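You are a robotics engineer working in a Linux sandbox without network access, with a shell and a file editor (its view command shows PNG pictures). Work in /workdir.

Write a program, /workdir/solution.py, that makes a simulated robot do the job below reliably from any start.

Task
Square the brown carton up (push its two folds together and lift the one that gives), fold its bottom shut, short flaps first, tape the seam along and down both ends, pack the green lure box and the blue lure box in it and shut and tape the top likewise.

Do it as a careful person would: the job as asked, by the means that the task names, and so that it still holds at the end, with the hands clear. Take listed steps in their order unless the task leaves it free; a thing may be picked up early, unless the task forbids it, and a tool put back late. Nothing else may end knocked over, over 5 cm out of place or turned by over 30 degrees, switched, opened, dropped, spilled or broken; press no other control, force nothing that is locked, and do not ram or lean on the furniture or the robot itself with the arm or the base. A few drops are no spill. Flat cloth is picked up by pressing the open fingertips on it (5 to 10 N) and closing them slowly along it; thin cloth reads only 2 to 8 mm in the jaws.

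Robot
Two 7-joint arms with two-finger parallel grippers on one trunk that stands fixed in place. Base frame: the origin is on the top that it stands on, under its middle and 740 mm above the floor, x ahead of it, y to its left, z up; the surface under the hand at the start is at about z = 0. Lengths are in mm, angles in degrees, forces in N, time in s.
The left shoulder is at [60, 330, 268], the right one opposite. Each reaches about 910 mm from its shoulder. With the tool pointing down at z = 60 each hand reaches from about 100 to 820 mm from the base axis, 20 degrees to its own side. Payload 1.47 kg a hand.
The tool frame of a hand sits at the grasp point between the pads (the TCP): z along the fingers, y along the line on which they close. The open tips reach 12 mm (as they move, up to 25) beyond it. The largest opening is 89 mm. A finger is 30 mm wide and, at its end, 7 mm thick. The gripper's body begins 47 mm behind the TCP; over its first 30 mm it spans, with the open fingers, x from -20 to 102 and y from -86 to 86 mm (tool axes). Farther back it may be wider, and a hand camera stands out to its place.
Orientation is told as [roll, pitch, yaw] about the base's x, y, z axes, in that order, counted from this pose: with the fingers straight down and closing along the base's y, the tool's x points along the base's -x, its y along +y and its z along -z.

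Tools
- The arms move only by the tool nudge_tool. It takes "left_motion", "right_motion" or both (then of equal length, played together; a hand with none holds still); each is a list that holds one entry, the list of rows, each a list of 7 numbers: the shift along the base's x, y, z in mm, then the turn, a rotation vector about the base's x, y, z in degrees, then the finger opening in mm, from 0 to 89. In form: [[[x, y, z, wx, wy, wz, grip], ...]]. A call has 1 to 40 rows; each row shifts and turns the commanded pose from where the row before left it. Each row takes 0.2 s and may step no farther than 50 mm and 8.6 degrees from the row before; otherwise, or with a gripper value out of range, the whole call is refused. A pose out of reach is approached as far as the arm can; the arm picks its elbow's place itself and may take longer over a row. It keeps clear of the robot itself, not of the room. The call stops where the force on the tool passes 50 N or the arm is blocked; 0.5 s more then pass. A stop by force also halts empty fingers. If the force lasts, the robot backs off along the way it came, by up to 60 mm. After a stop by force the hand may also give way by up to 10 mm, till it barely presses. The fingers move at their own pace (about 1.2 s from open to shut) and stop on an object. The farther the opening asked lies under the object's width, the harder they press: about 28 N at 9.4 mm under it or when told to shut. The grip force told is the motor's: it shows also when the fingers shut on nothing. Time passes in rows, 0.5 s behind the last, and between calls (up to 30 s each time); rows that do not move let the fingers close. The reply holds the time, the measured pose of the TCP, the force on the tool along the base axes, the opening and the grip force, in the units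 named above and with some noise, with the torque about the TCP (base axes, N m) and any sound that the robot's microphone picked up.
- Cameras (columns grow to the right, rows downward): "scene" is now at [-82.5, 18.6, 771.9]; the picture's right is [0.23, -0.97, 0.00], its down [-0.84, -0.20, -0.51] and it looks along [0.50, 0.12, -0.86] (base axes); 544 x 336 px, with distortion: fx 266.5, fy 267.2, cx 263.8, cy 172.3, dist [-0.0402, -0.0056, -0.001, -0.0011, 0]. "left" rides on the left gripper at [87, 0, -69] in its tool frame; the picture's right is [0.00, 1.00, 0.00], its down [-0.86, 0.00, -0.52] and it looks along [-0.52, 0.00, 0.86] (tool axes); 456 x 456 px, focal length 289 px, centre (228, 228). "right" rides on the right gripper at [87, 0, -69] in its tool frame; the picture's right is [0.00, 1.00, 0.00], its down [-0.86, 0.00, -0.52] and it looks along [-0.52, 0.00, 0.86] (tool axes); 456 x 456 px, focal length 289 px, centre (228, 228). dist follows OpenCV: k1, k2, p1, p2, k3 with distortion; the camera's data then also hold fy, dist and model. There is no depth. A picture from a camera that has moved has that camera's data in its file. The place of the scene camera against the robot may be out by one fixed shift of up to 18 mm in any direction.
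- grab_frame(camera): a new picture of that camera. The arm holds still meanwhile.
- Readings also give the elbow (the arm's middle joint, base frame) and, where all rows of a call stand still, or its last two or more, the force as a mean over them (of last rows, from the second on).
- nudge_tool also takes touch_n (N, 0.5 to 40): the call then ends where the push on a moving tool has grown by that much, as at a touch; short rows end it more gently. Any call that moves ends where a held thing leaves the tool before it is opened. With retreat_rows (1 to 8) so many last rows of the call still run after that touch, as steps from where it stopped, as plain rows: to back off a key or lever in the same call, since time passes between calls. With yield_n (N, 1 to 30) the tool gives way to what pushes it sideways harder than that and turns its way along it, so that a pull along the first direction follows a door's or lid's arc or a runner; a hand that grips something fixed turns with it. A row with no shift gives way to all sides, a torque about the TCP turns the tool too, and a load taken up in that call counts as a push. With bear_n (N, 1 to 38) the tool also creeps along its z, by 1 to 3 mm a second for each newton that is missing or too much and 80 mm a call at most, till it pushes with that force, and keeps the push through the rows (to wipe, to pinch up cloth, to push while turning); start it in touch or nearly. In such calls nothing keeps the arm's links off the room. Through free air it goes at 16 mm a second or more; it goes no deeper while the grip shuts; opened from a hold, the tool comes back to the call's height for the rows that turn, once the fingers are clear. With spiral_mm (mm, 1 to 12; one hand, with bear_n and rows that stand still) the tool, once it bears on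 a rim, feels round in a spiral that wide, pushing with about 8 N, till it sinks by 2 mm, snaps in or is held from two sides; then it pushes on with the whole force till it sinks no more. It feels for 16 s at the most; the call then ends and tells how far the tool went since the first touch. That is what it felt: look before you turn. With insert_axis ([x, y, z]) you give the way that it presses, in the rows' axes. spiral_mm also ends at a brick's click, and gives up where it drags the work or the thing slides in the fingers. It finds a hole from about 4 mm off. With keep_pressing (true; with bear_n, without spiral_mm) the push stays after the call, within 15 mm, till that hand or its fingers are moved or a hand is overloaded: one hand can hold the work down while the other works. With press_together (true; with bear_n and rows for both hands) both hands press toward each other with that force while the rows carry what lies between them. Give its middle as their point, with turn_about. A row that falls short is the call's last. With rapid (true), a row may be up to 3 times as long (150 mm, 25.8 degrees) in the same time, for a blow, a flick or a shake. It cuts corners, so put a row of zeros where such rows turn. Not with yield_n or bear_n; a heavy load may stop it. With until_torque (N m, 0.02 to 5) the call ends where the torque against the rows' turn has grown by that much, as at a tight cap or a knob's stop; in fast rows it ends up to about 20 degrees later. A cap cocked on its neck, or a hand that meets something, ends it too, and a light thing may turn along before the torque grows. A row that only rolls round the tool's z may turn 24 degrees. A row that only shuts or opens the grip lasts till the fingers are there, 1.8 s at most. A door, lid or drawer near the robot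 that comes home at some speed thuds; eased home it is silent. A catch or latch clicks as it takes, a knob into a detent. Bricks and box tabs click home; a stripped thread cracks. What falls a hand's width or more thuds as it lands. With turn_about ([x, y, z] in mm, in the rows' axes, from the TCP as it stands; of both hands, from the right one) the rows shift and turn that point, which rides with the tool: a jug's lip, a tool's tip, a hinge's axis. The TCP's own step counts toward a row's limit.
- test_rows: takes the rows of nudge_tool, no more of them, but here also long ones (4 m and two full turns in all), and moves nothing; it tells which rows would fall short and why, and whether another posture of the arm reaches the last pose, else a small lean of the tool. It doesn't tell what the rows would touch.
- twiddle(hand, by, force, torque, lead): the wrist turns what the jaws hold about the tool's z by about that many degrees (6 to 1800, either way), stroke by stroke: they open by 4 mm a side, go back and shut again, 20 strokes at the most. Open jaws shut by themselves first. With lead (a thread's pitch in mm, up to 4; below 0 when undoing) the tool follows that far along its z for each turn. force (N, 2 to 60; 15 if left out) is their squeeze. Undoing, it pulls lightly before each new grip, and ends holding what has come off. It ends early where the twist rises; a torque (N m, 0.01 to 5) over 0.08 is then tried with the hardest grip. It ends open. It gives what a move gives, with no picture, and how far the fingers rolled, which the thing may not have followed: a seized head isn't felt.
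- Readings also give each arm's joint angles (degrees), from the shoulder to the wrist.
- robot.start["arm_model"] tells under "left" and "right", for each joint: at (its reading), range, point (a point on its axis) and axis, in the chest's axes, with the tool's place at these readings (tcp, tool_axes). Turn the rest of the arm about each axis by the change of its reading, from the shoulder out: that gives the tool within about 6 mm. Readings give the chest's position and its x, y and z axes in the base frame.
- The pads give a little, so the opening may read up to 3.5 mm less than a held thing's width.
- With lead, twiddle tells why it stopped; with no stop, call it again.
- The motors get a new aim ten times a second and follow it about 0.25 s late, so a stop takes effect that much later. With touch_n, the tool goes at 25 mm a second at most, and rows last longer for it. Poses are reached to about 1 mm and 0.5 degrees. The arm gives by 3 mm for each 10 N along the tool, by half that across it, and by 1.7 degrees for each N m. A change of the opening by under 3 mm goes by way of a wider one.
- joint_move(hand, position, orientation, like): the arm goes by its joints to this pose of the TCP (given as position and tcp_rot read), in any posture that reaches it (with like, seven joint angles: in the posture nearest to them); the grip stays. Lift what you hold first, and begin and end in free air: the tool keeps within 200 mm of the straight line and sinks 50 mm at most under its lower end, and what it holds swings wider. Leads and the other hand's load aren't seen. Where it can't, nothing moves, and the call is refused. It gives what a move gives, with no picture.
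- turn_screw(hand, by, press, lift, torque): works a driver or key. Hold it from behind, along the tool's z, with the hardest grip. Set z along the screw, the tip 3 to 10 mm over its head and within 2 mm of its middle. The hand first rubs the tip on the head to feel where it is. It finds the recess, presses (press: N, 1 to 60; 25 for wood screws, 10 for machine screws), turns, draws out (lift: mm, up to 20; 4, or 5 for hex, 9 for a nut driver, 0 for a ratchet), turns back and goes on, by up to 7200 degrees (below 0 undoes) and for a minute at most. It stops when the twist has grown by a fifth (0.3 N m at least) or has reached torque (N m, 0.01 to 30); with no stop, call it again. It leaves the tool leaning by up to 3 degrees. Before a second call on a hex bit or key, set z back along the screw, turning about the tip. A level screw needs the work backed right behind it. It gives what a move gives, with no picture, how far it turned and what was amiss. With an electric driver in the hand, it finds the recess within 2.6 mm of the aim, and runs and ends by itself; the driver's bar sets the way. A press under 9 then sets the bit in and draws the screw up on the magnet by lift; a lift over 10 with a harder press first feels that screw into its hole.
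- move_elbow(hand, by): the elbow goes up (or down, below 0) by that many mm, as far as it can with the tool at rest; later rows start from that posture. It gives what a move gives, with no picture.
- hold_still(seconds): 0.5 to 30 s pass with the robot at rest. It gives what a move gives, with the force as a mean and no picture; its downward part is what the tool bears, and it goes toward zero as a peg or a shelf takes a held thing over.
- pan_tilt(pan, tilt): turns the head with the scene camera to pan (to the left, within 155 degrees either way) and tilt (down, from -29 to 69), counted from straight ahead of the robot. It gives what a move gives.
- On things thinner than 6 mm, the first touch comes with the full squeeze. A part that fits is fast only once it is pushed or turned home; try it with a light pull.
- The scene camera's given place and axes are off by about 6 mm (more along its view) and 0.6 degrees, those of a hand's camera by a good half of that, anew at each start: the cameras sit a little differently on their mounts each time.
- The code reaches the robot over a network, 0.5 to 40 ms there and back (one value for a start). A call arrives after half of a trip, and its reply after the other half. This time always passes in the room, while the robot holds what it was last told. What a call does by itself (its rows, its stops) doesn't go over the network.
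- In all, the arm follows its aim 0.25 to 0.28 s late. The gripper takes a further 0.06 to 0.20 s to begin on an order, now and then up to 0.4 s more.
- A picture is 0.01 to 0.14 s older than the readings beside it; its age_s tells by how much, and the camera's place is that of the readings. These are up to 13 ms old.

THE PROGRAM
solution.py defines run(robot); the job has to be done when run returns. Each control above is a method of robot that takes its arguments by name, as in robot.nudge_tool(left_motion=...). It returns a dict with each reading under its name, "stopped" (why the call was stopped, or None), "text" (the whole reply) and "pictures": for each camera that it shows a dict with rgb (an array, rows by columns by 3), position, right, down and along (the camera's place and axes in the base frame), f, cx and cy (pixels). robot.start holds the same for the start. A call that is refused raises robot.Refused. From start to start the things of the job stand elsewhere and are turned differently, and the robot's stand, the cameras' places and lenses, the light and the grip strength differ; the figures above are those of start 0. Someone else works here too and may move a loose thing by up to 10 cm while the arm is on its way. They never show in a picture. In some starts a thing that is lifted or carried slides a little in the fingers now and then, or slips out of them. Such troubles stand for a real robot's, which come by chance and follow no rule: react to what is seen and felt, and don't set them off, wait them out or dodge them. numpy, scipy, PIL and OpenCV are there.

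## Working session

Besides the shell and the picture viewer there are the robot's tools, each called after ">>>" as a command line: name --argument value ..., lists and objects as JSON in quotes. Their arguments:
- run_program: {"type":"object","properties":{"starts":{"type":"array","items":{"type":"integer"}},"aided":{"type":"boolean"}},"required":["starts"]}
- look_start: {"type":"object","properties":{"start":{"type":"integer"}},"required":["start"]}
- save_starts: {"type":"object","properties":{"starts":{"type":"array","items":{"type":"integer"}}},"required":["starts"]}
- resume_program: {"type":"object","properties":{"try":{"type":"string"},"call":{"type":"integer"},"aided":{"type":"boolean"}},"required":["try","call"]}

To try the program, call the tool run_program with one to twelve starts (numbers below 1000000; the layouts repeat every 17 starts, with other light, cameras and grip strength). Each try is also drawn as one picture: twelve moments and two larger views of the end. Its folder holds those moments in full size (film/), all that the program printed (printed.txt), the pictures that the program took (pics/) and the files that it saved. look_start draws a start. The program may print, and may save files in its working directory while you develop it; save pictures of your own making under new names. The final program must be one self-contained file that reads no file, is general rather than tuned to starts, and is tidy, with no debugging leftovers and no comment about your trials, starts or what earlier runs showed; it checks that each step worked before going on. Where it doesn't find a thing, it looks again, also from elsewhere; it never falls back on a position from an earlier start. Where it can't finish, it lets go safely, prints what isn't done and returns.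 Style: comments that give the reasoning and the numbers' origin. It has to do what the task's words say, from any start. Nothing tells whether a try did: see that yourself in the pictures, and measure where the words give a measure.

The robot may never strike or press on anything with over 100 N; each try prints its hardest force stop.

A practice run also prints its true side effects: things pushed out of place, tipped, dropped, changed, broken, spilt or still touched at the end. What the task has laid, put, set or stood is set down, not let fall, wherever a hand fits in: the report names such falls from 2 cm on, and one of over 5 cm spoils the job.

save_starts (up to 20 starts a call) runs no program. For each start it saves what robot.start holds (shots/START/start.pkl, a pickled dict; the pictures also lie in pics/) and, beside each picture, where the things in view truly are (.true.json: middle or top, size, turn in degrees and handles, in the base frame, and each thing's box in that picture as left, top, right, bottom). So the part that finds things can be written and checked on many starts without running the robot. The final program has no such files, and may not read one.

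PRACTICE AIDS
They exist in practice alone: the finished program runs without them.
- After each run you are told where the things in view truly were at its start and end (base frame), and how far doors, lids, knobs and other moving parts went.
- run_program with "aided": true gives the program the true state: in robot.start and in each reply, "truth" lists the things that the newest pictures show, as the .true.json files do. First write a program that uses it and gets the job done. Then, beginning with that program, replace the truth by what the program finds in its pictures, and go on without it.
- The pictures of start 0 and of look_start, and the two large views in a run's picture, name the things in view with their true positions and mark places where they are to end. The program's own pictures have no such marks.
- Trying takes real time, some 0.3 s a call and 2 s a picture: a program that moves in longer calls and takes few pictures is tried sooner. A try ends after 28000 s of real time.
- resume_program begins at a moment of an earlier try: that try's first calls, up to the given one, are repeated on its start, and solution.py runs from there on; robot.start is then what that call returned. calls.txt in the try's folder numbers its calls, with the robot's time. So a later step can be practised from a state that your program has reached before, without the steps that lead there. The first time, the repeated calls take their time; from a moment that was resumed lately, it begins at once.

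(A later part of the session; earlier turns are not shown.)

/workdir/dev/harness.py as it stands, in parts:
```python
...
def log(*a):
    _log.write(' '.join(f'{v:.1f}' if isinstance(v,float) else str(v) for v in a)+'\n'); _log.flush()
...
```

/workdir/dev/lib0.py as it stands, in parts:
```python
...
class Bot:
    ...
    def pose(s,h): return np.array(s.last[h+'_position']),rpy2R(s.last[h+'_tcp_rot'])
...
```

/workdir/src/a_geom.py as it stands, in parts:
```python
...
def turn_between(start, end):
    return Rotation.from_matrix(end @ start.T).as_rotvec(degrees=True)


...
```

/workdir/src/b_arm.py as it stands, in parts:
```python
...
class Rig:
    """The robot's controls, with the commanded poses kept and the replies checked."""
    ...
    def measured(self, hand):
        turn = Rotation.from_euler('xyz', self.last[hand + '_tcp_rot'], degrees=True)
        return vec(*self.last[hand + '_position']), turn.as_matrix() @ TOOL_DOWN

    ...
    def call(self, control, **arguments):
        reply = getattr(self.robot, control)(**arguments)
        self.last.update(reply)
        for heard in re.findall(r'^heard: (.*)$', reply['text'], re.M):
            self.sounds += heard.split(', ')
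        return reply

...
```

```bash
cd /workdir; sed -n 400,760p src/d_job.py; cat src/e_run.py
```

```text
            rig.travel(hand, [shifted(at(hand, 0), outward[hand] * 20 + Z * 70), at(hand, 0), at(hand, angle)])
        rig.move({hand: [shifted(at(hand, 0), outward[hand] * 15)]
                  + [at(hand, a) for a in np.arange(0, angle + 1, 6)] for hand in HANDS})
        rig.wait(3)
        if min(np.linalg.norm(rig.force(hand)) for hand in HANDS) < 2:
            raise Trouble('a hand has missed its flap')
        rig.move({hand: [at(hand, a) for a in np.linspace(angle, back, 8)]
                  + [shifted(at(hand, back), outward[hand] * 30 + Z * 100)] for hand in HANDS})
        rig.rest(RIGHT, LEFT)

    def fold_short_flaps(self):
        """Creases give back 65 degrees, and the long flaps jam on short ones that stand up by over 5."""
        for _ in range(3):
            carton = self.eyes.standing(HALF_OPEN, (45, 0, 0), play=40)
            if carton.short_fold > 20:
                return
            self.fold_pair(carton, {LEFT: carton.along, RIGHT: -carton.along}, 12, 0, 60, 150, 65)
        raise Trouble('the short flaps stay up')

    def fold_long_flaps(self):
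        carton = self.eyes.standing(HALF_OPEN, SHORT_IN)
        self.fold_pair(carton, {LEFT: -carton.ahead, RIGHT: carton.ahead}, 14, 60, 52, 78, 35)

    def fold_top(self):
        """The goods leave no room to fold the short flaps past flat, so they spring up again unless
        the left hand holds them down until the far long flap lies over them."""
        rig = self.rig
        carton = self.eyes.standing(HALF_SHUT, OPEN)
        along, ahead = carton.along, carton.ahead

        def holder(angle):      # its left finger folds the left flap; at the end its right one is on the other
            tips = carton.at(-10, (LONG + CARD) / 2 - 64 * sin(angle) - 44.5 + 2 * cos(angle),
                             carton.waist + SHORT_CREASE + 64 * cos(angle) + 2 * sin(angle))
            return on_tips(tips, upright(ahead, -20), 89)

        def short(angle):
            return carton.on_flap(-along, upright(-along, 30), angle, 62, aside=35)

        def far(angle):
            return carton.on_flap(ahead, upright(ahead, 28), angle, 64, aside=-70)

        def near(angle):
            return carton.on_flap(-ahead, upright(-ahead, 14), angle, 52, 60, aside=-70)

        rig.set_grip(left=89, right=0)
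        rig.travel(LEFT, [shifted(holder(0), along * 15 + Z * 80), holder(0), holder(97)])
        rig.travel(RIGHT, [shifted(short(0), Z * 80 - along * 20), short(0), short(97)])
        rig.move({LEFT: [shifted(holder(0), along * 15)] + [holder(a) for a in np.linspace(0, 45, 9)],
                  RIGHT: [shifted(short(0), -along * 15)] + [short(a) for a in np.linspace(0, 45, 9)]})
        rig.go(RIGHT, *[short(a) for a in np.linspace(50, 93, 9)])
        rig.go(LEFT, *[holder(a) for a in np.linspace(50, 93, 9)])
        rig.go(RIGHT, shifted(short(93), Z * 25 - along * 10), shifted(short(93), Z * 140 - along * 70), step=25)
        rig.press(LEFT, -Z, HOLD_FORCE, 3, 30)
        rig.travel(RIGHT, [shifted(far(0), ahead * 20 + Z * 70), far(0), far(50)], mind_other=False)
        rig.go(RIGHT, shifted(far(0), ahead * 15), *[far(a) for a in np.linspace(0, 54, 10)])
        rig.go(LEFT, shifted(rig.pose[LEFT], Z * 20 - ahead * 7), shifted(rig.pose[LEFT], Z * 110 - ahead * 35 + along * 40), step=15)
        rig.go(RIGHT, *[far(a) for a in np.linspace(60, 88, 6)])
        rig.press(RIGHT, -Z, HOLD_FORCE, 3, 20)
        rig.set_grip(left=60)
        rig.travel(LEFT, [shifted(near(0), Z * 70 - ahead * 25), near(0), near(78)], mind_other=False)
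        rig.go(LEFT, shifted(near(0), -ahead * 20), *[near(a) for a in np.linspace(0, 78, 14)])
        rig.wait(3)
        if np.linalg.norm(rig.force(LEFT)) < 2:
            raise Trouble('a hand has missed its flap')
        rig.move({hand: [flap(a) for a in np.linspace(78, 35, 8)] + [shifted(flap(35), outward * 20 + Z * 100)]
                  for hand, flap, outward in ((LEFT, near, -ahead), (RIGHT, far, ahead))})
        rig.rest(RIGHT, LEFT)

    # ----- taping -----

    def reach_gun(self, way_for, opening):
        """Hover at the first of the poses that way_for gives for the gun's place, and look again from there."""
        rig = self.rig
        place = self.eyes.gun()
        rig.set_grip(right=opening)
        rig.travel(RIGHT, way_for(*place))
        seen = self.eyes.gun(search=False)
        if np.linalg.norm(seen[0] - place[0]) > 25 or seen[1] @ place[1] < cos(12):
            raise Trouble('the tape gun is not where it was')
        return seen

    def slide_gun(self, goal):
        """Draw the gun over the bench by its knob, which the fingers can pinch from any side."""
        rig = self.rig

        def way_for(origin, forward, turn):
            start, end = (on_tips(at + gun_axes(to) @ ROLL_AT + Z * ROLL_TOP, upright(rot(Z, turn) @ to), 40)
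                          for at, to in ((origin, forward), goal))
            return [shifted(start, Z * 70), start, end, shifted(end, Z * 50)]

        place = self.eyes.gun()
        turn = max(range(-150, 181, 30), key=lambda turn: min(rig.margin(RIGHT, way_for(*place, turn)), 30) - abs(turn) / 30)
        _, start, end, _ = way_for(*self.reach_gun(lambda *place: way_for(*place, turn), 50), turn)
        rig.go(RIGHT, shifted(start, Z * 14))
        if not rig.go(RIGHT, shifted(start, -Z * 8), step=2, touch_n=3):
            raise Trouble('the fingers did not meet the tape gun')
        rig.shift(RIGHT, Z * 1.5)       # the tips reach farther as they shut
        rig.set_grip(right=0)
        if abs(rig.width(RIGHT) - 2 * KNOB_RADIUS) > 5:
            raise Trouble('the knob of the tape gun is not in the fingers')
        rig.go(RIGHT, (level(end[0], rig.pose[RIGHT][0][2]), end[1]), step=10)
        rig.set_grip(right=50)
        rig.shift(RIGHT, Z * 70)
        rig.rest(RIGHT)

    def take_gun(self):
        rig = self.rig

        def way_for(origin, forward):
            grasp = origin + gun_axes(forward) @ GUN_GRASP, upright(forward, -GUN_SLANT)
            return [shifted(backed_off(grasp, 45), Z * 45), backed_off(grasp, 45), grasp, shifted(grasp, GUN_LIFT)]

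        origin, forward = self.eyes.gun()
        if rig.margin(RIGHT, way_for(origin, forward)) < 12 or origin[0] > 300:
            self.slide_gun(GUN_STATION)
        place = self.reach_gun(way_for, 60)
        _, before, grasp, lifted = way_for(*place)
        rig.go(RIGHT, before)
        if rig.go(RIGHT, grasp, step=5, touch_n=6):
            raise Trouble('the fingers landed on the tape gun')
        rig.set_grip(right=0)
        if abs(rig.width(RIGHT) - HANDLE_SIZE[1]) > 4:
            raise Trouble('the tape gun is not in the fingers')
        self.hold_gun(*self.eyes.held_gun(on_bench=True))
        del rig.things['gun']
        self.put_back = lambda: rig.holds(RIGHT) and self.return_gun(*place)
        rig.go(RIGHT, lifted, step=25, settle=4)

    def hold_gun(self, slant, grasp):
        origin, axes = self.gun_in_hand = gun_in_hand(slant, grasp)
        self.rig.load[RIGHT] = np.array([[*(origin + axes @ vec(*at)), radius] for *at, radius in GUN_BALLS])

    def check_gun(self):
        """The gun may have turned or slid in the fingers, and tape only takes if the roller lies flat."""
        slant, grasp = self.eyes.held_gun()
        self.hold_gun(slant, grasp)
        if abs(slant - GUN_SLANT) > 8 or np.linalg.norm(grasp - GUN_GRASP) > 12:
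            raise Trouble('the tape gun has slid in the fingers')

    def return_gun(self, place, forward):
        rig = self.rig
        with contextlib.suppress(Trouble):
            self.hold_gun(*self.eyes.held_gun())
        origin, axes = self.gun_in_hand
        tool = gun_axes(forward) @ axes.T
        end = place - tool @ origin, tool
        rig.travel(RIGHT, [shifted(end, GUN_LIFT), shifted(end, Z * 20), end, backed_off(end, 45)])
        rig.go(RIGHT, shifted(end, Z * 20), step=30)
        if not rig.shift(RIGHT, -Z * 45, step=3, touch_n=5):
            raise Trouble('the tape gun found no ground')
        self.put_back, rig.load[RIGHT] = None, NO_LOAD
        rig.set_grip(right=55)
        rig.go(RIGHT, backed_off(rig.pose[RIGHT], 40), shifted(backed_off(rig.pose[RIGHT], 45), Z * 50), step=25)
        rig.rest(RIGHT)

    def tidy_gun(self):
        for _ in range(3):
            origin, forward = self.eyes.gun()
            if np.linalg.norm(origin - self.gun_home[0]) < 25 and forward @ self.gun_home[1] > cos(15):
                return
            self.slide_gun(self.gun_home)
        raise Trouble('the tape gun is not back in its place')

    def gun_at(self, carton, along, height, rise):
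        """The right hand's pose for the roller's middle over the seam's line and above the top. The gun
        moves to the right, and its handle has risen so far from that way."""
        forward, axle = carton.along * cos(rise) - Z * sin(rise), np.cross(carton.along, Z)
        origin, axes = self.gun_in_hand
        tool = np.column_stack([forward, np.cross(axle, forward), axle]) @ axes.T
        return carton.at(0, along, carton.top + height) - tool @ (origin + axes @ ROLLER_AT), tool

    def roll(self, by, count, push, stiffness, free):
        """Roll along in some stretches, and set the roller's push anew after each."""
        rig, force = self.rig, TOP_FORCE if push[2] else END_FORCE
        try:
            rig.press(RIGHT, push, force, stiffness, 35, free)
            for _ in range(3):      # tape rips off the roll as soon as it has taken
                if 'rip' not in rig.sounds:
                    rig.shift(RIGHT, push, settle=3)
            for _ in range(count):
                rig.shift(RIGHT, by / count, step=6, settle=3)
                rig.press(RIGHT, push, force, stiffness, 12, free)
        except Trouble:
            if rig.holds(RIGHT):        # part the tape while the carton is still held
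                rig.go(RIGHT, shifted(rig.pose[RIGHT], -push * 30), shifted(rig.pose[RIGHT], Z * 110 - level(push) * 80), step=20)
            raise

    def bring_gun(self, carton):
        """To the start of the tack, in a posture from which the whole strip can be laid as well."""
        stations = [(-70, 90, 45), (-10, 12, 45), (-190, 80, 45), *TO_LEFT_END, (ROLLER_OUT, 15, 80), (-END, 12, 45),
                    (-ROLLER_OUT, -TAIL, 40), (-ROLLER_OUT - 110, 110, 40)]
        self.rig.travel(RIGHT, [self.gun_at(carton, *station) for station in stations], mind_other=False)

    def tack(self, carton):
        """The left hand shuts the long flaps, and a short piece of tape takes over from it."""
        rig = self.rig

        def shutting(angle):
            """A fingertip on each long flap, 50 from its crease."""
            opening = min(SHORT - 100 * sin(angle), 89)
            return on_tips(carton.at(0, 80, carton.top + 50 * cos(angle)), upright(carton.along, 14), opening), opening

        rig.set_grip(left=89)
        rig.travel(LEFT, [shifted(shutting(0)[0], Z * 60), shutting(90)[0]])
        for angle in (30, 45, 57, 70, 85):
            pose, opening = shutting(angle)
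            rig.go(LEFT, pose, grip=opening, step=8)
        rig.hold_down(LEFT, 30)
        if abs(rig.measured(LEFT)[0][2] - shutting(90)[0][0][2]) > 7:
            raise Trouble('the long flaps do not lie flat')
        self.bring_gun(carton)
        self.check_gun()
        rig.go(RIGHT, self.gun_at(carton, -10, 22, 45), step=25)
        rig.sounds.clear()
        self.roll(-carton.along * 90, 2, -Z, 1.8, self.tare(RIGHT))
        rig.go(RIGHT, self.gun_at(carton, -110, 30, 45), self.gun_at(carton, -190, 80, 45), step=20)
        rig.shift(LEFT, Z * 60, step=20)
        if rig.sounds.count('rip') < 2:       # the roll gives one for about each 25 mm
            raise Trouble('the tape did not take')
        rig.things['carton'] = carton.block(carton.top)

    def strip(self, carton):
        """One strip up the left end, along the seam and down the right end."""
        rig = self.rig
        way, out = -carton.along, ROLLER_OUT

        def through(*stations, step):
            rig.go(RIGHT, *[self.gun_at(carton, *station) for station in stations], step=step)

        # The left hand bears on the near flap's crease, where the gun passes it.
        hold = on_tips(carton.at(-66, 20, carton.top), upright(-carton.ahead, 28), 89)
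        rig.set_grip(left=89)
        rig.travel(LEFT, [shifted(hold, Z * 60), hold])
        rig.go(LEFT, shifted(hold, Z * 3), step=15)
        rig.hold_down(LEFT, 30)
        self.check_gun()
        through(*TO_LEFT_END, step=30)
        free = self.tare(RIGHT)
        rig.sounds.clear()
        self.roll(Z * (TAIL - 12), 2, way, 1.2, free)
        # Round each corner the roller is lifted off, for it would jam on the step between wall and flaps.
        through((out + 4, -12, 92), (out + 4, 18, 80), (END - 17, 18, 55), step=12)
        began, heard = rig.sounds[-1:] == ['rip'], len(rig.sounds)
        self.roll(way * (2 * END - 30), 5, -Z, 1.9, free)
        through((13 - END, 18, 50), (-out - 4, 18, 40), (-out - 4, -13, 40), step=12)
        whole = began and 'snap' not in rig.sounds[heard:]
        rig.sounds.clear()
        self.roll(-Z * (TAIL - 13), 2, -way, 1.7, free)
        whole = whole and rig.sounds[:1] == ['rip']
        # Drawn off the wall, the tape parts on the blade.
        through((-out - 30, -TAIL, 40), (-out - 80, 70 - TAIL, 40), (-out - 110, 110, 40), step=20)
        rig.go(LEFT, shifted(hold, Z * 30), shifted(hold, Z * 80), step=20)
        rig.rest(LEFT)
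        if not whole:
            raise Trouble('the tape did not run from end to end')

    def tape(self, waist):
        rig = self.rig
        tacked = self.eyes.taped(self.eyes.standing(waist, AJAR)).sum() >= 5
        self.take_gun()
        carton = self.eyes.standing(waist, SHUT if tacked else AJAR)
        if tacked:
            self.bring_gun(carton)
        else:
            self.tack(carton)
        self.strip(carton)
        self.put_back()
        self.eyes.gun()
        if not self.eyes.taped(self.eyes.standing(waist, SHUT)).all():
            raise Trouble('the seam is not taped all along')

    # ----- turning over and packing -----

    def turn_over(self):
        """Squeeze the end walls between the fingertips and roll the carton toward the robot."""
        rig = self.rig
        self.make_room()
        carton = self.eyes.standing(HALF_OPEN, SHUT)      # its outline is the same either way up
        if self.eyes.taped(carton).mean() < .5:
            return
        squeeze = {LEFT: 0., RIGHT: 0.}

        def at(hand, t, gap=0.):
            # The wrists stay above and ahead of the fingertips all the way, so the hands tilt over
            # from one edge of their tips to the other.
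            yaw = rot(Z, wrap(90 - yaw_of(carton.along)) * t)
            inward, up = -SIDE[hand] * (yaw @ carton.along), yaw @ rot(carton.along, 20 - 180 * t) @ Z
            tilt = np.interp(t, (0, .42, 1), (45, 0, -38))
            axes, edge = attitude(inward * cos(tilt) - up * sin(tilt), -up), 15 * np.sign(tilt)
            middle = carton.middle + (WORK_PLACE - carton.middle) * t + X * 50 * sin(180 * t)
            middle[2] = np.interp(t, (0, .15, .5, .8, 1), (HALF_OPEN, 155, 185, 140, HALF_SHUT + 10))
            touch = middle - inward * (END + gap - squeeze[hand]) + up * edge
            return touch - axes @ vec(-edge, 0, tip_length(60)), axes

        def keep_squeeze(t):
            for _ in range(10):
                missing = 14 - sum(SIDE[hand] * rig.force(hand)[1] for hand in HANDS) / 2
                if abs(missing) < 2.5:
                    return
                for hand in HANDS:
                    squeeze[hand] += np.clip(missing / 5, -2, 2)
                rig.move({hand: [at(hand, t)] for hand in HANDS}, settle=2)
            raise Trouble('the hands find no hold on the carton')

        rig.set_grip(left=60, right=60)
        for hand in HANDS:
            rig.travel(hand, [shifted(at(hand, 0, 40), Z * 80)] + [at(hand, t) for t in np.linspace(0, 1, 13)])
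        rig.move({hand: [at(hand, 0, 25), at(hand, 0, 4)] for hand in HANDS}, step=20)
        rig.move({hand: [at(hand, 0)] for hand in HANDS}, step=2, settle=2)
        keep_squeeze(0)
        for leg in np.linspace(0, 1, 31)[1:].reshape(6, 5):
            rig.move({hand: [at(hand, t) for t in leg] for hand in HANDS}, step=15, settle=2)
            keep_squeeze(leg[-1])
        free = sum(rig.force(hand)[2] for hand in HANDS)
        for _ in range(12):
            rig.move({hand: [shifted(rig.pose[hand], -Z * 2)] for hand in HANDS}, settle=3)
            if sum(rig.force(hand)[2] for hand in HANDS) > free + 3:
                break
        rig.move({hand: [shifted(rig.pose[hand], Y * SIDE[hand] * 20), shifted(rig.pose[hand], vec(0, SIDE[hand] * 40, 130))]
                  for hand in HANDS}, step=20)
        rig.things['carton'] = Carton(WORK_PLACE, Y, HALF_SHUT).block(HALF_SHUT + HALF_OPEN)
        rig.rest(RIGHT, LEFT)
        if self.eyes.taped(self.eyes.standing(HALF_SHUT, OPEN)).mean() > .5:
            raise Trouble('the carton has not turned over')

    def pack(self, name):
        """The knuckles are as wide as the carton, and would lift it on their way out. So the hand goes
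        in turned by 30 degrees, which leaves 4 mm on each side, and one box lies on the other."""
        rig = self.rig
        for _ in range(3):
            carton = self.eyes.standing(HALF_SHUT, OPEN)
            middle, along = carton.at(0, 0, 2 * CARD + LURE_BOX[2] * (LURES.index(name) + .5)), rot(Z, 30) @ carton.along
            if name in self.over_carton and self.eyes.holds_lure(carton, name):
                break
            plan = self.plan_lure(name, [(middle - carton.along * 6 * sign, along * sign) for sign in (1, -1)], 190, (0,))
            if plan[0] < 5:
                self.set_aside(name, ())
                continue
            self.over_carton.add(name)
            hand = self.carry_lure(name, plan, 190, 56)
            seen = self.eyes.lure_below(hand, lure_block(middle, along))
            rig.rest(hand)
            if seen:
                break
        else:
            raise Trouble(f'the {name} lure box is not in the carton')
        rig.things[name] = lure_block(middle, along)

    def steps(self):
        return [('look over the bench', self.survey), ('slide the carton into place and set the head camera', self.aim_camera),
                ('square the carton up', self.square_up), ('stand it bottom up', self.stand_up),
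                ('set it square', self.set_square), ('fold the short bottom flaps', self.fold_short_flaps),
                ('fold the long bottom flaps', self.fold_long_flaps), ('tape the bottom', lambda: self.tape(HALF_OPEN)),
                ('turn the carton over', self.turn_over), ('pack the green lure box', lambda: self.pack('green')),
                ('pack the blue lure box', lambda: self.pack('blue')), ('fold the top', self.fold_top),
                ('tape the top', lambda: self.tape(HALF_SHUT)), ('put the tape gun back', self.tidy_gun)]


def run(robot):
    """Do the steps in their order. Each looks first, so one that went wrong is simply tried again."""
    job = Job(robot)
    steps = job.steps()
    for index, (name, step) in enumerate(steps):
        for _ in range(ATTEMPTS):
            try:
                step()
                break
            except (Trouble, robot.Refused) as trouble:
                print(f'Could not {name}: {trouble}.')
                job.recover()
        else:
            print('Not done:', '; '.join(name for name, _ in steps[index:]))
            return
    print('The carton is packed and taped.')
```

```bash
cd /workdir/dev; cat b; echo ----; cat lg; echo ----; cat sm; echo ---; cat harness.py; echo ---; cat sp.py; echo; cat ed.py; ./sm 067
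```

```text
#!/bin/bash
# b first last call0 [extra files]: build solution.py (FROM=run for resumes)
cd /workdir; f=$1; l=$2; c=$3; shift 3
( cat src/a_geom.py src/b_arm.py src/c_eyes.py src/d_job.py src/e_run.py dev/harness.py; for x in "$@"; do cat dev/$x; done; echo "FIRST,LAST,CALL0,FROM=$f,$l,$c,'$FROM'" ) > solution.py; python3 -m py_compile solution.py && echo ok
----
#!/bin/bash
# lg batch/start from to
r=/workdir/runs/${1%/*}_start${1#*/}/log.txt
awk -v a=$2 -v b=$3 '/^#/{n=substr($1,2)+0} n>=a&&n<=b' $r | if [ -z "$ALL" ]; then sed 's/blue@[^ ]* //; s/green@[^ ]* //; s/redt@[^ ]*//'; else cat; fi | sed 's/ \["(.*//; s/nudge //; s/  */ /g' | cut -c1-${W:-150}
----
#!/bin/bash
# summary of a batch's troubles
cd /workdir/runs; b=${1:-$(ls | sort | tail -1 | cut -c1-3)}
for d in $(ls -d ${b}_* | sort -V); do echo -n "$d: "; awk '/^=====/{s=$2} /^#/{c=$1} /TROUBLE|Traceback/{t=substr($0,9,'${W:-70}'); if(t!=p) printf "\n    [%s %s] %s",s,c,t; else printf " (again)"; p=t} /thud|snap|crack/{ } END{print ""}' $d/log.txt; done
---

_log=open('log.txt','w')
np.set_printoptions(precision=1,suppress=True,linewidth=220)
def log(*a):
    _log.write(' '.join(f'{v:.1f}' if isinstance(v,float) else str(v) for v in a)+'\n'); _log.flush()
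_N=[0];_STEP=[0];_T={}
_call=Rig.call
def _brief():
    out=[]
    for n,t in _T.items():
        if 'brown carton ' in n and 'now' in t:
            if 'left wall' in n or 'right wall' in n or (abs(t['now'])<4 and 'flap' in n): continue
            out.append(''.join(w[0] for w in n.replace('brown carton ','').split())+f":{t['now']}")
        elif n=='brown carton' or 'lure' in n or 'gun' in n: out.append(f"{n[:5]}@{[int(v) for v in t['centre']]}y{t['yaw']:.0f}t{t.get('tilt',0):.0f}".replace(' ',''))
    return ' '.join(sorted(out))
def _logged(self,control,**k):
    n=len(self.sounds); r=_call(self,control,**k); _N[0]+=1
    if control=='grab_frame':
        import pickle
        _T.clear(); _T.update({t['name']:t for t in r.get('truth',[])})
        pickle.dump(dict(camera=k['camera'],pic=r['pictures'][k['camera']],last={a:b for a,b in self.last.items() if a not in('pictures','text')},step=_STEP[0],things=dict(self.things),load=dict(self.load),cal=(_JOB[0].eyes.correction,_JOB[0].eyes.bench)),open(f'frame_{_N[0]:03d}.pkl','wb'))
        log(f"#{_N[0]} {self.last['time_s']:.0f}s pic",k['camera'],_brief())
    else:
        hs=[h for h in HANDS if h+'_motion' in k or k.get('hand')==h]
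        log(f"#{_N[0]} {r['time_s']:.0f}s",control[:5],*[f"{h[0].upper()} {np.round(self.measured(h)[0]).astype(int)} F{self.force(h)} w{self.width(h)}"+(f" g{self.last[h+'_grip_force']:.0f}" if self.opening[h]==0 else '')+(f" q{self.posture(h).astype(int)}" if control=='joint_move' else '') for h in hs],
            {a:b for a,b in k.items() if a in('touch_n','bear_n')} or '',*self.sounds[n:],'' if not r['stopped'] else 'STOP '+r['stopped'][11:75], '')
        if 'out of reach' in r['text']: log('   !!',[l for l in r['text'].split('\n') if 'out of reach' in l],self.posture(LEFT),self.posture(RIGHT))
    return r
Rig.call=_logged
def _f(v):
    if isinstance(v,(tuple,list)): return '('+' '.join(_f(x) for x in v)+')'
    if isinstance(v,np.ndarray): return f'y{yaw_of(v):.1f}' if v.shape==(3,) and abs(np.linalg.norm(v)-1)<1e-6 else ''.join(str(int(x)) for x in v) if v.dtype==bool else str(v) if v.ndim==1 else '..'
    return f'{v:.2f}' if isinstance(v,(float,np.floating)) else str(v)
def _spy(cls,name):
    f=getattr(cls,name)
    def g(*a,**k):
        r=f(*a,**k); log('   >',name,*[x for x in a[1:2] if isinstance(x,str)],_f(r)); return r
    setattr(cls,name,g)
for _n in('find_lying','find_standing','find_lure','find_gun'): _spy(View,_n)
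for _n in('taped','lure_below','holds_lure','held_gun'): _spy(Eyes,_n)
for _n in('plan_lure','parking_place','drag_lure'): _spy(Job,_n)
_JOB=[None]; _init=Job.__init__; _steps=Job.steps
def _i(self,robot): _init(self,robot); _JOB[0]=self
Job.__init__=_i
def _wrap(i,name,f):
    def g():
        import traceback
        log('=====',i,name,'call',_N[0]); _STEP[0]=i
        try: f(); after(_JOB[0],i)
        except Trouble as t:
            log('TROUBLE',t,[f.line[:60] for f in traceback.extract_tb(t.__traceback__)[1:3]]); _JOB[0].rig.call('grab_frame',camera='scene'); raise
    return name,g
def _s(self):
    if FIRST: prepare(self)
    return [_wrap(i,*s) for i,s in enumerate(_steps(self)) if FIRST<=i<=LAST]
Job.steps=_s
def after(job,i): pass
_run=run
def run(robot):
    import pickle,traceback
    if 'arm_model' not in robot.start or 'chest position' not in robot.start:
        d=pickle.load(open('/workdir/shots/7/start.pkl','rb'))
        for k in('arm_model','chest position'): robot.start.setdefault(k,d[k])
    _N[0]=CALL0
    try: _run(robot); log('===== end call',_N[0])
    except Exception:
        log(*[l for l in traceback.format_exc().split('\n') if '~~' not in l and '^^' not in l and 'File' not in l][-7:]); log('Traceback')
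def prepare(job):
    import pickle,glob
    d=pickle.load(open([f for f in sorted(glob.glob(f'/workdir/runs/{FROM}/frame_*.pkl')) if int(f[-7:-4])<=CALL0][-1],'rb'))
    job.eyes.correction,job.eyes.bench=d['cal']; job.rig.things=d['things']; job.gun_home=GUN_STATION
    for h in HANDS:
        if job.rig.last[h+'_grip_force']>10: job.rig.opening[h]=0
---
# sp.py run n1 n2 ... [scale cols]: show frames
import sys; from ds import *
import os
S=float(os.environ.get('S',1)); C=int(os.environ.get('C',3))
ims=[]
for a in sys.argv[1:]:
    r,ns=a.split('#'); b,s=r.split('/')
    for n in ns.split(','):
        d=pickle.load(open(f'/workdir/runs/{b}_start{s}/frame_{int(n):03d}.pkl','rb')); im=d['pic']['rgb']
        if d['camera']=='scene' and os.environ.get('CROP'): im=im[40:290,130:430]
        ims.append(tag(big(np.clip(im*1.25,0,255).astype(np.uint8),S),f'{r}#{n}'))
show(ims,min(C,len(ims)))

A,B,C,D,E_=['/workdir/src/'+f for f in('a_geom.py','b_arm.py','c_eyes.py','d_job.py','e_run.py')]
def sub(f,a,b,n=1):
    s=open(f).read(); assert s.count(a)>=1,('missing',a); assert n==0 or s.count(a)==n,(a,s.count(a)); open(f,'w').write(s.replace(a,b))
067_start18: 
    [10 #310] the fingers landed on something beside the blue lure box ["('pack the 
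    [10 #328] stopped in row 4 (left hand): the held thing left the tool; the comman
    [11 #369] the right hand finds nothing firm to press on ['rig.press(RIGHT, -Z, H
067_start19: 
067_start21: 
    [7 #155] the left hand finds nothing firm to press on ["('fold the long bottom  (again) (again) (again) (again)
067_start23: 
067_start26: 
    [2 #54] stopped in row 6 (left hand): the force on the tool passed its limit a
    [7 #159] stopped in row 11 (right hand): the held thing left the tool; the comm
067_start27: 
    [1 #17] the fingers landed on something beside the green lure box ['fold, acro
    [7 #144] the left hand finds nothing firm to press on ["('fold the long bottom  (again) (again) (again) (again)
067_start28: 
    [1 #74] the flat carton does not slide into place ['fold, across = self.place_
    [11 #347] the right hand finds nothing firm to press on ['rig.press(RIGHT, -Z, H
    [11 #366] stopped in row 12 (right hand): the force on the tool passed its limit
    [11 #374] the right hand cannot reach [ 243. -205.  240.] ['rig.travel(RIGHT, [s (again) (again)
067_start30: 
067_start31: 
067_start32: 
```

```bash
cd /workdir/dev; ./lg 067/28 325 356; echo; echo =======; ./lg 067/18 318 352
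```

```text
#325 607s L [303 -32 101] F[ 0. 0.2 -1. ] w48.8 g27 
#326 610s L [306 -32 76] F[ 0.2 -0.1 0.5] w48.8 g26 {'touch_n': 3} STOP row 12 (left hand): the force on the tool changed by as much as 
#327 612s L [305 -33 76] F[ 0.1 0.3 -0.1] w56.0 
#328 614s L [304 -32 267] F[0.4 0.1 0. ] w56.0 
#329 614s pic left bbf:89.9 brown@[381,-35,45]y-91t90 bw:91.0 fbf:90.2 lbf:89.9 rbf:89.9 
 > lure_below left ([310.9 -33.2 56. ] y119.5)
#330 616s joint L [301 446 331] F[0.2 0.4 0.5] w56.0 q[ 32 -55 -33 133 -26 96 7] 
===== 11 fold the top call 330
#331 616s pic scene brown@[381,-35,45]y-91t90 
 > find_standing (0.92 304.99 -39.12 89.59 0.07 1.68 -0.19 0.02)
#332 618s L [301 446 331] F[-0.3 -0.8 0.1] w88.9 R [ 344 -478 344] F[-0.2 -0.2 -0.7] w0.0 g22 
#333 620s joint L [305 45 245] F[-0.3 0.4 0.5] w88.9 q[ 66 -27 -8 143 -25 55 71] 
#334 623s joint R [ 339 -199 240] F[-0.3 0.1 -0.2] w0.0 g23 q[ 14 -38 -7 153 28 63 86] 
#335 626s L [306 -14 148] F[1.5 3.3 1.7] w88.9 R [ 340 -134 146] F[ 0.7 -1.6 4.5] w0.0 g22 
#336 628s R [ 349 -116 132] F[ -1.7 -15.3 33.7] w0.0 g22 
#337 631s L [307 -34 105] F[-0.5 8. 12.8] w87.2 
#338 633s R [ 337 -184 253] F[-0.3 -1.3 0.7] w0.0 g22 
#339 634s L [306 -36 102] F[-1.6 6.1 16.8] w87.2 
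#340 636s L [306 -36 101] F[-0.1 7.9 21.7] w87.2 
#341 638s joint R [ 428 -110 238] F[ 0.1 -0.3 0.6] w0.0 g23 q[26 12 -2 98 11 94 22] 
#342 641s R [ 372 -111 159] F[17.3 -4. 26.8] w0.0 g22 
#343 643s L [270 5 203] F[ 0.1 -0.7 -0.4] w88.6 
#344 645s R [ 342 -111 120] F[ 1. -1. -0.2] w0.0 g22 
#345 646s R [ 343 -110 114] F[ 0.6 0. -0.2] w0.0 g23 
#346 648s R [ 343 -110 109] F[ 1.2 -0.5 0.4] w0.0 g22 
#347 650s R [ 343 -110 102] F[ 0. -0.1 0.5] w0.0 g23 
TROUBLE the right hand finds nothing firm to press on ['rig.press(RIGHT, -Z, HOLD_FORCE, 3, 20)', "raise Trouble(f'the {hand} hand finds nothing firm 
#348 650s pic scene bbf:90.0 brown@[330,-49,45]y-103t90 bw:92.6 fbf:90.1 ftf:8.8 lbf:89.8 ltf:87.5 rbf:89.8 rtf:57.8
#349 651s L [266 6 293] F[-0.6 0.6 -0.1] w88.6 
#350 654s R [ 350 -111 295] F[-0.7 0.2 0.1] w0.0 g23 
#351 656s joint R [ 251 -291 154] F[-0.3 0.2 -0.3] w0.0 g22 q[ 27 -16 -24 146 3 85 13] 
#352 658s joint R [ 345 -477 344] F[ 0.1 -0.1 0.7] w0.0 g23 q[ 15 -38 -30 126 -17 87 -7] 
#353 660s joint L [301 446 331] F[ 0.3 0. -0.4] w88.6 q[ 32 -56 -33 133 -27 96 7] 
===== 11 fold the top call 353
#354 660s pic scene brown@[330,-49,45]y-103t90 
 > find_standing (0.84 252.55 -36.90 77.25 -3.71 7.61 5.38 0.04)
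#355 662s L [301 446 331] F[ 0.3 1.6 -0.4] w88.6 R [ 345 -478 345] F[-0.4 -0.4 -1. ] w0.0 g23 
#356 664s joint L [271 45 246] F[0.3 0.2 0.5] w88.6 q[ 76 -34 -13 148 -28 56 66] 

=======
#318 598s joint L [302 446 330] F[ 0.3 0.6 -1.2] w79.9 q[ 34 -57 -34 133 -28 97 8] 
 > holds_lure False
#319 598s pic scene brown@[381,-36,45]y-90t90 
 > find_lure blue (0.82 [244.5 370.2 16. ] y32.0)
 > plan_lure blue (2.95 left y-148.0 0 ([306.5 -30.7 76. ] ..))
 > parking_place blue ([265. 345. 16.] y0.0)
#320 598s pic scene brown@[381,-36,45]y-90t90 
 > find_lure blue (0.81 [244.4 369.8 16. ] y32.0)
 > plan_lure blue (24.84 left y-148.0 14 ([295.8 345. 37.4] ..))
#321 601s L [301 446 331] F[ 0.5 -0.5 0. ] w79.9 
#322 605s joint L [270 386 157] F[-0.1 -0.3 0.3] w79.9 q[ 36 -55 -50 156 -31 81 -132] 
#323 605s pic left brown@[381,-36,45]y-90t90 lbf:89.9 
 > lure_below left ([245.4 368. 16. ] y30.0)
#324 606s L [271 382 84] F[-0.5 -0.4 0. ] w79.9 
#325 608s L [273 384 37] F[-0.8 -0.6 0.2] w79.9 {'touch_n': 6} 
#326 610s L [273 383 37] F[0.2 0.7 0.2] w49.3 g27 
#327 611s L [274 382 78] F[ 0.4 -0.5 -0.8] w49.3 g27 
#328 613s L [297 343 80] F[ 0.1 0.6 -1. ] w0.0 g18 STOP row 4 (left hand): the held thing left the tool; the commanded p 
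TROUBLE stopped in row 4 (left hand): the held thing left the tool; the commanded pose is now the measured one
#329 613s pic scene bbf:89.9 brown@[381,-36,45]y-90t90 bw:90.0 lbf:89.9 
#330 616s L [300 342 292] F[0.3 0. 1. ] w0.0 g23 
#331 619s joint L [302 446 331] F[ 0.2 -0.3 -0.1] w0.0 g22 q[ 32 -56 -34 133 -27 96 7] 
===== 10 pack the blue lure box call 331
#332 619s pic scene brown@[381,-36,45]y-90t90 
 > find_standing (0.93 306.45 -36.76 89.40 0.94 0.64 -0.36 0.00)
#333 619s pic scene brown@[381,-36,45]y-90t90 
#334 622s joint L [268 -37 296] F[0.4 0.2 0.8] w0.0 g23 q[ 35 -23 34 132 -19 57 77] 
#335 622s pic left bbf:89.9 brown@[381,-36,45]y-90t90 bw:90.0 fbf:90.2 lbf:89.9 rbf:89.9 
#336 624s joint L [302 446 330] F[-0.1 0.1 0.3] w0.0 g22 q[ 34 -57 -34 133 -28 97 9] 
 > holds_lure False
#337 624s pic scene brown@[381,-36,45]y-90t90 
 > find_lure blue (0.79 [253.9 362.3 16. ] y20.0)
 > plan_lure blue (11.31 left y-160.0 0 ([306.4 -42.8 76. ] ..))
#338 628s L [302 446 330] F[0.9 0.2 0.1] w79.6 
#339 631s joint L [265 364 156] F[-0.6 0.2 -0.3] w79.6 q[ 57 -93 -52 164 -54 102 -115] 
#340 631s pic left brown@[381,-36,45]y-90t90 bw:90.0 lbf:89.9 
 > lure_below left ([251.7 355.4 16. ] y16.0)
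#341 632s L [251 358 82] F[0.5 0.6 0.2] w79.6 
#342 634s L [252 356 36] F[0. 0. 0.] w79.6 {'touch_n': 6} 
#343 636s L [253 356 36] F[ 0.3 -0.2 -0.4] w49.8 g26 
#344 639s L [271 359 226] F[ 0.2 0.2 -0.5] w49.1 g24 
#345 642s L [310 -42 265] F[ 0.1 0.3 -0.1] w49.1 g24 
#346 646s L [308 -41 102] F[-0.6 0.1 0.3] w49.1 g23 
#347 648s L [307 -41 81] F[ 0.4 -0.1 -0.5] w49.1 g24 {'touch_n': 3} STOP row 10 (left hand): the force on the tool changed by as much as 
#348 649s L [307 -41 81] F[-0.4 -0.2 0.3] w56.2 
#349 651s L [307 -41 271] F[0.6 0.1 0.4] w56.2 
#350 651s pic left bbf:89.9 brown@[381,-36,45]y-90t90 bw:90.0 fbf:90.2 lbf:89.9 rbf:89.9
 > lure_below left ([304.9 -42.2 56. ] y119.4)
#351 655s joint L [302 445 331] F[0.1 0.6 0.2] w56.2 q[ 32 -56 -33 133 -27 96 7] 
===== 11 fold the top call 351
#352 655s pic scene brown@[381,-36,45]y-90t90 
 > find_standing (0.93 306.45 -36.99 89.42 0.97 0.97 -0.37 0.00)
```

```bash
cd /workdir/runs; for s in 18 19 23 26 30 31 32; do echo "--- $s"; awk '/^===== 11/{f=1;c++} /^===== 12/{f=0} f&&c==1' 067_start$s/log.txt | sed 's/blue@[^ ]* //; s/green@[^ ]* //; s/redt@[^ ]*//; s/ \["(.*//; s/nudge //; s/  */ /g' | grep -v joint | cut -c1-130 | head -16; done
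```

```text
--- 18
===== 11 fold the top call 351
#352 655s pic scene brown@[381,-36,45]y-90t90 
 > find_standing (0.93 306.45 -36.99 89.42 0.97 0.97 -0.37 0.00)
#353 658s L [302 445 331] F[-0.2 0.5 0.1] w88.9 R [ 345 -478 344] F[ 0.1 -0.2 0.6] w0.0 g23 
#356 666s L [306 -13 150] F[-1. 2.5 3.9] w88.9 R [ 341 -134 146] F[ 1.4 -2.8 2.2] w0.0 g22 
#357 668s R [ 351 -115 133] F[ -1.8 -15.8 33.9] w0.0 g22 
#358 670s L [306 -32 104] F[ 0.4 8.1 12. ] w87.4 
#359 672s R [ 341 -182 252] F[-0.3 0.4 -0.9] w0.0 g22 
#360 674s L [306 -35 102] F[-1.4 7.6 18. ] w87.4 
#361 675s L [307 -35 101] F[-0.7 7.5 20.8] w87.1 
#362 676s L [307 -35 100] F[-1.1 9.2 21.8] w87.1 
#364 682s R [ 367 -106 156] F[14.1 -0.7 18.2] w0.0 g22 
#365 684s L [271 10 199] F[0.5 0.1 0.2] w88.7 
#366 686s R [ 344 -107 121] F[ 0.7 0.3 -0.9] w0.0 g22 
#367 687s R [ 343 -108 114] F[ 0.3 -0.8 0.1] w0.0 g22 
#368 689s R [ 344 -108 108] F[ 0.8 -0.3 -0.6] w0.0 g22 
--- 19
===== 11 fold the top call 310
#311 588s pic scene brown@[377,-35,45]y-90t90 
 > find_standing (0.92 299.11 -36.05 89.57 0.33 2.57 1.49 0.10)
#312 591s L [301 446 331] F[-0.6 0.8 -0.4] w88.7 R [ 344 -478 344] F[ 0.3 0.4 -0.2] w0.0 g22 
#315 599s L [300 -11 149] F[0.8 1.4 2.9] w88.7 R [ 333 -131 146] F[-0.6 -1.5 4.7] w0.0 g22 
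#316 601s R [ 342 -113 132] F[ -1.1 -16.5 32.7] w0.0 g22 
#317 604s L [301 -31 104] F[ 1.9 8.4 10.2] w87.8 
#318 606s R [ 330 -183 254] F[ 0.1 -0.3 0.8] w0.0 g21 
#319 607s L [300 -34 102] F[-1.2 5.2 15.6] w87.8 
#320 609s L [300 -34 100] F[-1.1 6.8 20.1] w87.4 
#321 610s L [300 -34 99] F[-2.6 6.9 21.3] w87.4 
#322 611s L [300 -34 99] F[-2.2 9.4 23.1] w87.4 
#324 616s R [ 353 -106 146] F[2.7 0. 5.9] w0.0 g22 
#325 619s L [265 9 199] F[ 0.4 1.4 -0.7] w88.7 
#326 621s R [ 340 -106 125] F[ 3.8 -0.5 9.1] w0.0 g22 
#327 622s R [ 340 -106 119] F[2.2 1. 9.5] w0.0 g22 
--- 23
===== 11 fold the top call 303
#304 570s pic scene brown@[378,-35,45]y-90t90 
 > find_standing (0.92 299.95 -36.93 90.29 0.81 2.03 0.67 0.01)
#305 573s L [301 446 330] F[0.4 0.4 0.2] w88.3 R [ 344 -478 345] F[0.6 0.5 0.2] w0.3 g20 
#308 581s L [300 -13 148] F[0.2 3.8 0.9] w88.7 R [ 337 -132 146] F[ 0.3 -2.7 2.9] w0.3 g19 
#309 583s R [ 346 -114 133] F[ -0.6 -17.9 35.8] w0.3 g20 
#310 585s L [301 -34 104] F[ 1. 8.8 10.2] w87.6 
#311 587s R [ 337 -183 254] F[-0.8 -0.1 -1.1] w0.3 g20 
#312 589s L [300 -35 102] F[ 0. 7.5 15.2] w87.6 
#313 590s L [301 -36 100] F[-0.9 8.3 20.5] w87.6 
#314 592s L [301 -36 99] F[ 0.4 7.9 20.9] w87.0 
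#315 593s L [300 -36 99] F[ 0.1 9.1 22.6] w87.0 
#317 598s R [ 355 -106 146] F[ 3.3 -0.6 6.9] w0.3 g19 
#318 601s L [265 6 199] F[-0.3 -0.2 0.2] w88.3 
#319 602s R [ 343 -106 127] F[ 3.6 -0.4 9.6] w0.3 g19 
#320 604s R [ 341 -106 120] F[1.2 1. 8.7] w0.3 g19 
--- 26
===== 11 fold the top call 353
#354 643s pic scene brown@[380,-35,45]y-90t90 
 > find_standing (0.92 304.38 -35.42 89.68 0.46 1.61 0.09 -0.01)
#355 646s L [302 445 330] F[0. 0.7 0. ] w88.6 R [ 345 -478 345] F[0.5 0.5 0.2] w0.0 g23 
#358 654s L [304 -10 148] F[-1.7 3.7 0.6] w88.6 R [ 339 -132 146] F[ 1.6 -3.1 2.1] w0.0 g22 
#359 656s R [ 349 -114 132] F[ -1.4 -16.2 32.2] w0.0 g23 
#360 659s L [306 -30 105] F[-1. 9.8 12. ] w88.0 
#361 661s R [ 337 -181 253] F[ 0.2 -0.7 0.3] w0.0 g22 
#362 662s L [306 -33 102] F[-0.5 7.8 17.6] w87.8 
#363 664s L [306 -33 101] F[ 1.3 8. 20.6] w87.8 
#364 665s L [306 -34 100] F[-1.4 8.3 20.6] w87.8 
#365 666s L [307 -34 100] F[-1.5 7.1 21.6] w87.8 
#367 672s R [ 364 -106 151] F[11.3 -0.2 15.6] w0.0 g22 
#368 674s L [271 8 200] F[0.2 0.3 0. ] w88.9 
#369 676s R [ 346 -106 126] F[ 2. -0.4 10.8] w0.0 g22 
#370 677s R [ 345 -106 119] F[0.8 1. 8.9] w0.0 g22 
--- 30
===== 11 fold the top call 317
#318 596s pic scene brown@[379,-36,45]y-90t90 
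 > find_standing (0.92 302.47 -41.40 89.93 0.82 1.72 -0.20 -0.01)
#319 598s L [302 446 330] F[-0.5 0.2 -0.2] w88.9 R [ 345 -478 345] F[ 0.5 0.5 -0.2] w0.0 g20 
#322 606s L [303 -16 148] F[0.8 3. 2. ] w88.9 R [ 337 -138 144] F[-0.9 -4. 2.4] w0.0 g22 
#323 608s R [ 347 -120 131] F[ -2.1 -15.3 31.1] w0.0 g20 
#324 611s L [304 -39 105] F[-1.5 6.8 10.7] w87.7 
#325 613s R [ 338 -187 256] F[ 0.4 -2. -1.1] w0.0 g21 
#326 615s L [304 -40 102] F[ 0.3 4.8 14.9] w87.7 
#327 616s L [304 -40 101] F[ 0.1 4.4 18.4] w87.7 
#328 618s L [304 -40 100] F[-1.3 8. 23.5] w87.1 
#330 623s R [ 364 -113 153] F[12.7 -5.3 19. ] w0.0 g22 
#331 625s L [267 4 198] F[-0.2 -0.3 0.8] w89.2 
#332 627s R [ 344 -112 126] F[ 2.7 -5.7 9.9] w0.0 g22 
#333 628s R [ 343 -112 120] F[ 1.9 -2. 9.2] w0.0 g22 
#334 630s R [ 343 -112 118] F[-1.3 -2.9 16.8] w0.0 g22 
--- 31
===== 11 fold the top call 310
#311 595s pic scene brown@[378,-36,45]y-91t90 
 > find_standing (0.93 299.33 -37.95 89.89 0.69 0.57 -0.21 0.00)
#312 597s L [302 446 331] F[ 0. -0.5 0.6] w88.3 R [ 345 -478 345] F[-0.2 -0.1 0.3] w0.0 g20 
#315 605s L [300 -13 149] F[-0.5 4.2 1.6] w89.0 R [ 335 -134 146] F[ 0.6 -2.9 2.7] w0.0 g20 
#316 607s R [ 345 -116 133] F[ -1.3 -16.1 33.5] w0.0 g20 
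#317 610s L [301 -34 105] F[0.4 7.8 9.6] w87.1 
#318 612s R [ 335 -184 254] F[0.2 0.4 0.4] w0.0 g21 
#319 613s L [300 -36 102] F[-1.3 4.8 16. ] w87.3 
#320 615s L [300 -36 100] F[-1.9 7.2 18.3] w87.3 
#321 616s L [301 -36 99] F[-1.8 9.2 22.3] w87.3 
#323 621s R [ 362 -107 156] F[12.4 2.5 19.9] w0.0 g19 
#324 624s L [265 5 199] F[-0.3 0. 0.6] w88.4 
#325 626s R [ 341 -107 126] F[1.8 0.3 9.8] w0.0 g19 
#326 627s R [ 340 -107 119] F[0.2 0. 9.1] w0.0 g19 
#327 629s R [ 340 -107 118] F[-3.4 -2.8 19. ] w0.0 g19 
--- 32
===== 11 fold the top call 333
#334 623s pic scene brown@[380,-36,45]y-90t90 
 > find_standing (0.91 303.37 -35.66 89.48 0.91 1.25 -0.01 0.00)
#335 625s L [301 446 331] F[-0.3 -1.1 -0.3] w88.8 R [ 345 -478 344] F[ 0.1 0. -0.6] w0.0 g16 
#338 633s L [303 -12 147] F[-1.8 3.1 1.8] w88.8 R [ 339 -131 145] F[ 1.3 -3.3 2.2] w0.0 g16 
#339 635s R [ 348 -114 131] F[ -0.6 -14.5 31.8] w0.0 g17 
#340 638s L [304 -31 104] F[-1.6 7.8 9.9] w88.0 
#341 640s R [ 338 -180 254] F[-0.9 -0.3 0.1] w0.0 g17 
#342 641s L [304 -33 102] F[-0.8 8.1 15.7] w87.6 
#343 643s L [304 -34 100] F[ 0.3 7.7 19.9] w87.6 
#344 644s L [304 -34 99] F[-0.9 8.2 21.7] w87.6 
#346 649s R [ 356 -106 147] F[2.1 0.8 5.1] w0.0 g16 
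#347 652s L [269 8 200] F[ 0.3 0.3 -0.6] w88.7 
#348 653s R [ 345 -106 126] F[2.4 0.6 8.2] w0.0 g16 
#349 655s R [ 344 -106 119] F[ 2.2 -1.2 8.2] w0.0 g16 
#350 656s R [ 344 -106 118] F[ 0.5 -3.4 16. ] w0.0 g16 
```

```bash
cd /workdir/dev; cat > h_film.py <<'E'

_move=Rig.move
def _filmed(self,paths,*a,**k):
    r=_move(self,paths,*a,**k)
    if len(paths) and max(len(p) for p in paths.values())>1:
        for h in paths: log('      cmd',h,self.pose[h][0],'meas',self.measured(h)[0],'turn',turn_between(self.pose[h][1],self.measured(h)[1]),'M',self.last[h+'_moment'])
        self.call('grab_frame',camera='scene')
    return r
Rig.move=_filmed
ATTEMPTS=1
E
FROM=067_start28 ./b 11 11 330 h_film.py; head -3 /workdir/runs/067_start28/calls.txt; sed -n 329,334p /workdir/runs/067_start28/calls.txt | cut -c1-100
```

```text
ok
1 1.1 s pan_tilt
2 4.6 s joint_move
3 8.2 s joint_move
329 610.2 s nudge_tool
330 611.6 s nudge_tool
331 613.8 s nudge_tool
332 613.8 s grab_frame
333 615.6 s joint_move
334 615.7 s grab_frame
```

>>> resume_program --try "067_start28" --call 331 --aided true

```text
start 28: the program ran to its end; ended at 678 s after 37 calls; force stops 0; side effects: none; picture: runs/068_start28/film.png
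truly, at the start (base frame, mm): green lure box middle [227.0, 159.0, 16.0], turned 157.0 degrees; brown carton inside top [112.0, -88.0, 79.0], turned -114.0 degrees; blue lure box middle [273.0, 327.0, 16.0], turned 38.0 degrees; carton leaflet middle [565.0, -162.0, 133.0], turned -87.0 degrees; red sock middle [437.0, 363.0, 22.0]; blue wiping cloth middle [624.0, 318.0, 21.0]; yellow wiping cloth middle [581.0, 176.0, 22.0]; washing basket middle [622.0, 264.0, 25.0], turned -90.0 degrees; brown carton left top flap middle [231.0, -103.0, 8.0], turned to 0.0 degrees (shut 90.0, open 0.0); brown carton front top flap middle [220.0, -136.0, 2.0], turned to 0.0 degrees (shut 90.0, open 0.0); brown carton left wall middle [160.0, -71.0, 8.0], turned to 2.0 degrees (shut 90.0, open 0.0); brown carton back top flap middle [159.0, -273.0, 11.0], turned to 0.0 degrees (shut 90.0, open 0.0); brown carton left bottom flap middle [90.0, -40.0, 8.0], turned to 0.0 degrees (shut 90.0, open 0.0)
truly, at the end (base frame, mm): green lure box middle [303.0, -29.0, 28.0], turned 121.0 degrees; brown carton inside top [274.0, -3.0, 79.0], turned -79.0 degrees; blue lure box middle [306.0, -36.0, 61.0], turned 121.0 degrees; red tape gun middle [272.0, -493.0, 29.0], turned 11.0 degrees; red sock middle [437.0, 363.0, 22.0]; red sock middle [420.0, -670.0, 24.0]; teal t-shirt middle [626.0, -580.0, 39.0]; shirt basket middle [622.0, -576.0, 35.0], turned -90.0 degrees
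truly, parts that move: brown carton left top flap turns from 90 (shut) to 0 (open) degrees: 0 at the start, 0 to 0.4 on the way, 0 at the end; brown carton front top flap turns from 90 (shut) to 0 (open) degrees: 0 at the start, 0 to 0.2 on the way, 0.2 at the end; brown carton left wall turns from 90 (shut) to 0 (open) degrees: 2 at the start, 2 to 2.1 on the way, 2 at the end; brown carton back top flap turns from 90 (shut) to 0 (open) degrees: 0 at the start, -0.6 to 0.5 on the way, -0.6 at the end; brown carton left bottom flap turns from 90 (shut) to 0 (open) degrees: 0 at the start, 0 to 0.3 on the way, 0.2 at the end; brown carton front bottom flap turns from 90 (shut) to 0 (open) degrees: 0 at the start, 0 to 0.1 on the way, 0.1 at the end; brown carton back wall turns from 90 (shut) to 0 (open) degrees: 178 at the start, 178 to 178 on the way, 178 at the end; brown carton back bottom flap turns from 90 (shut) to 0 (open) degrees: 0 at the start, 0 to 0 on the way, 0 at the end
Could not fold the top: the right hand finds nothing firm to press on.
Not done: fold the top
```

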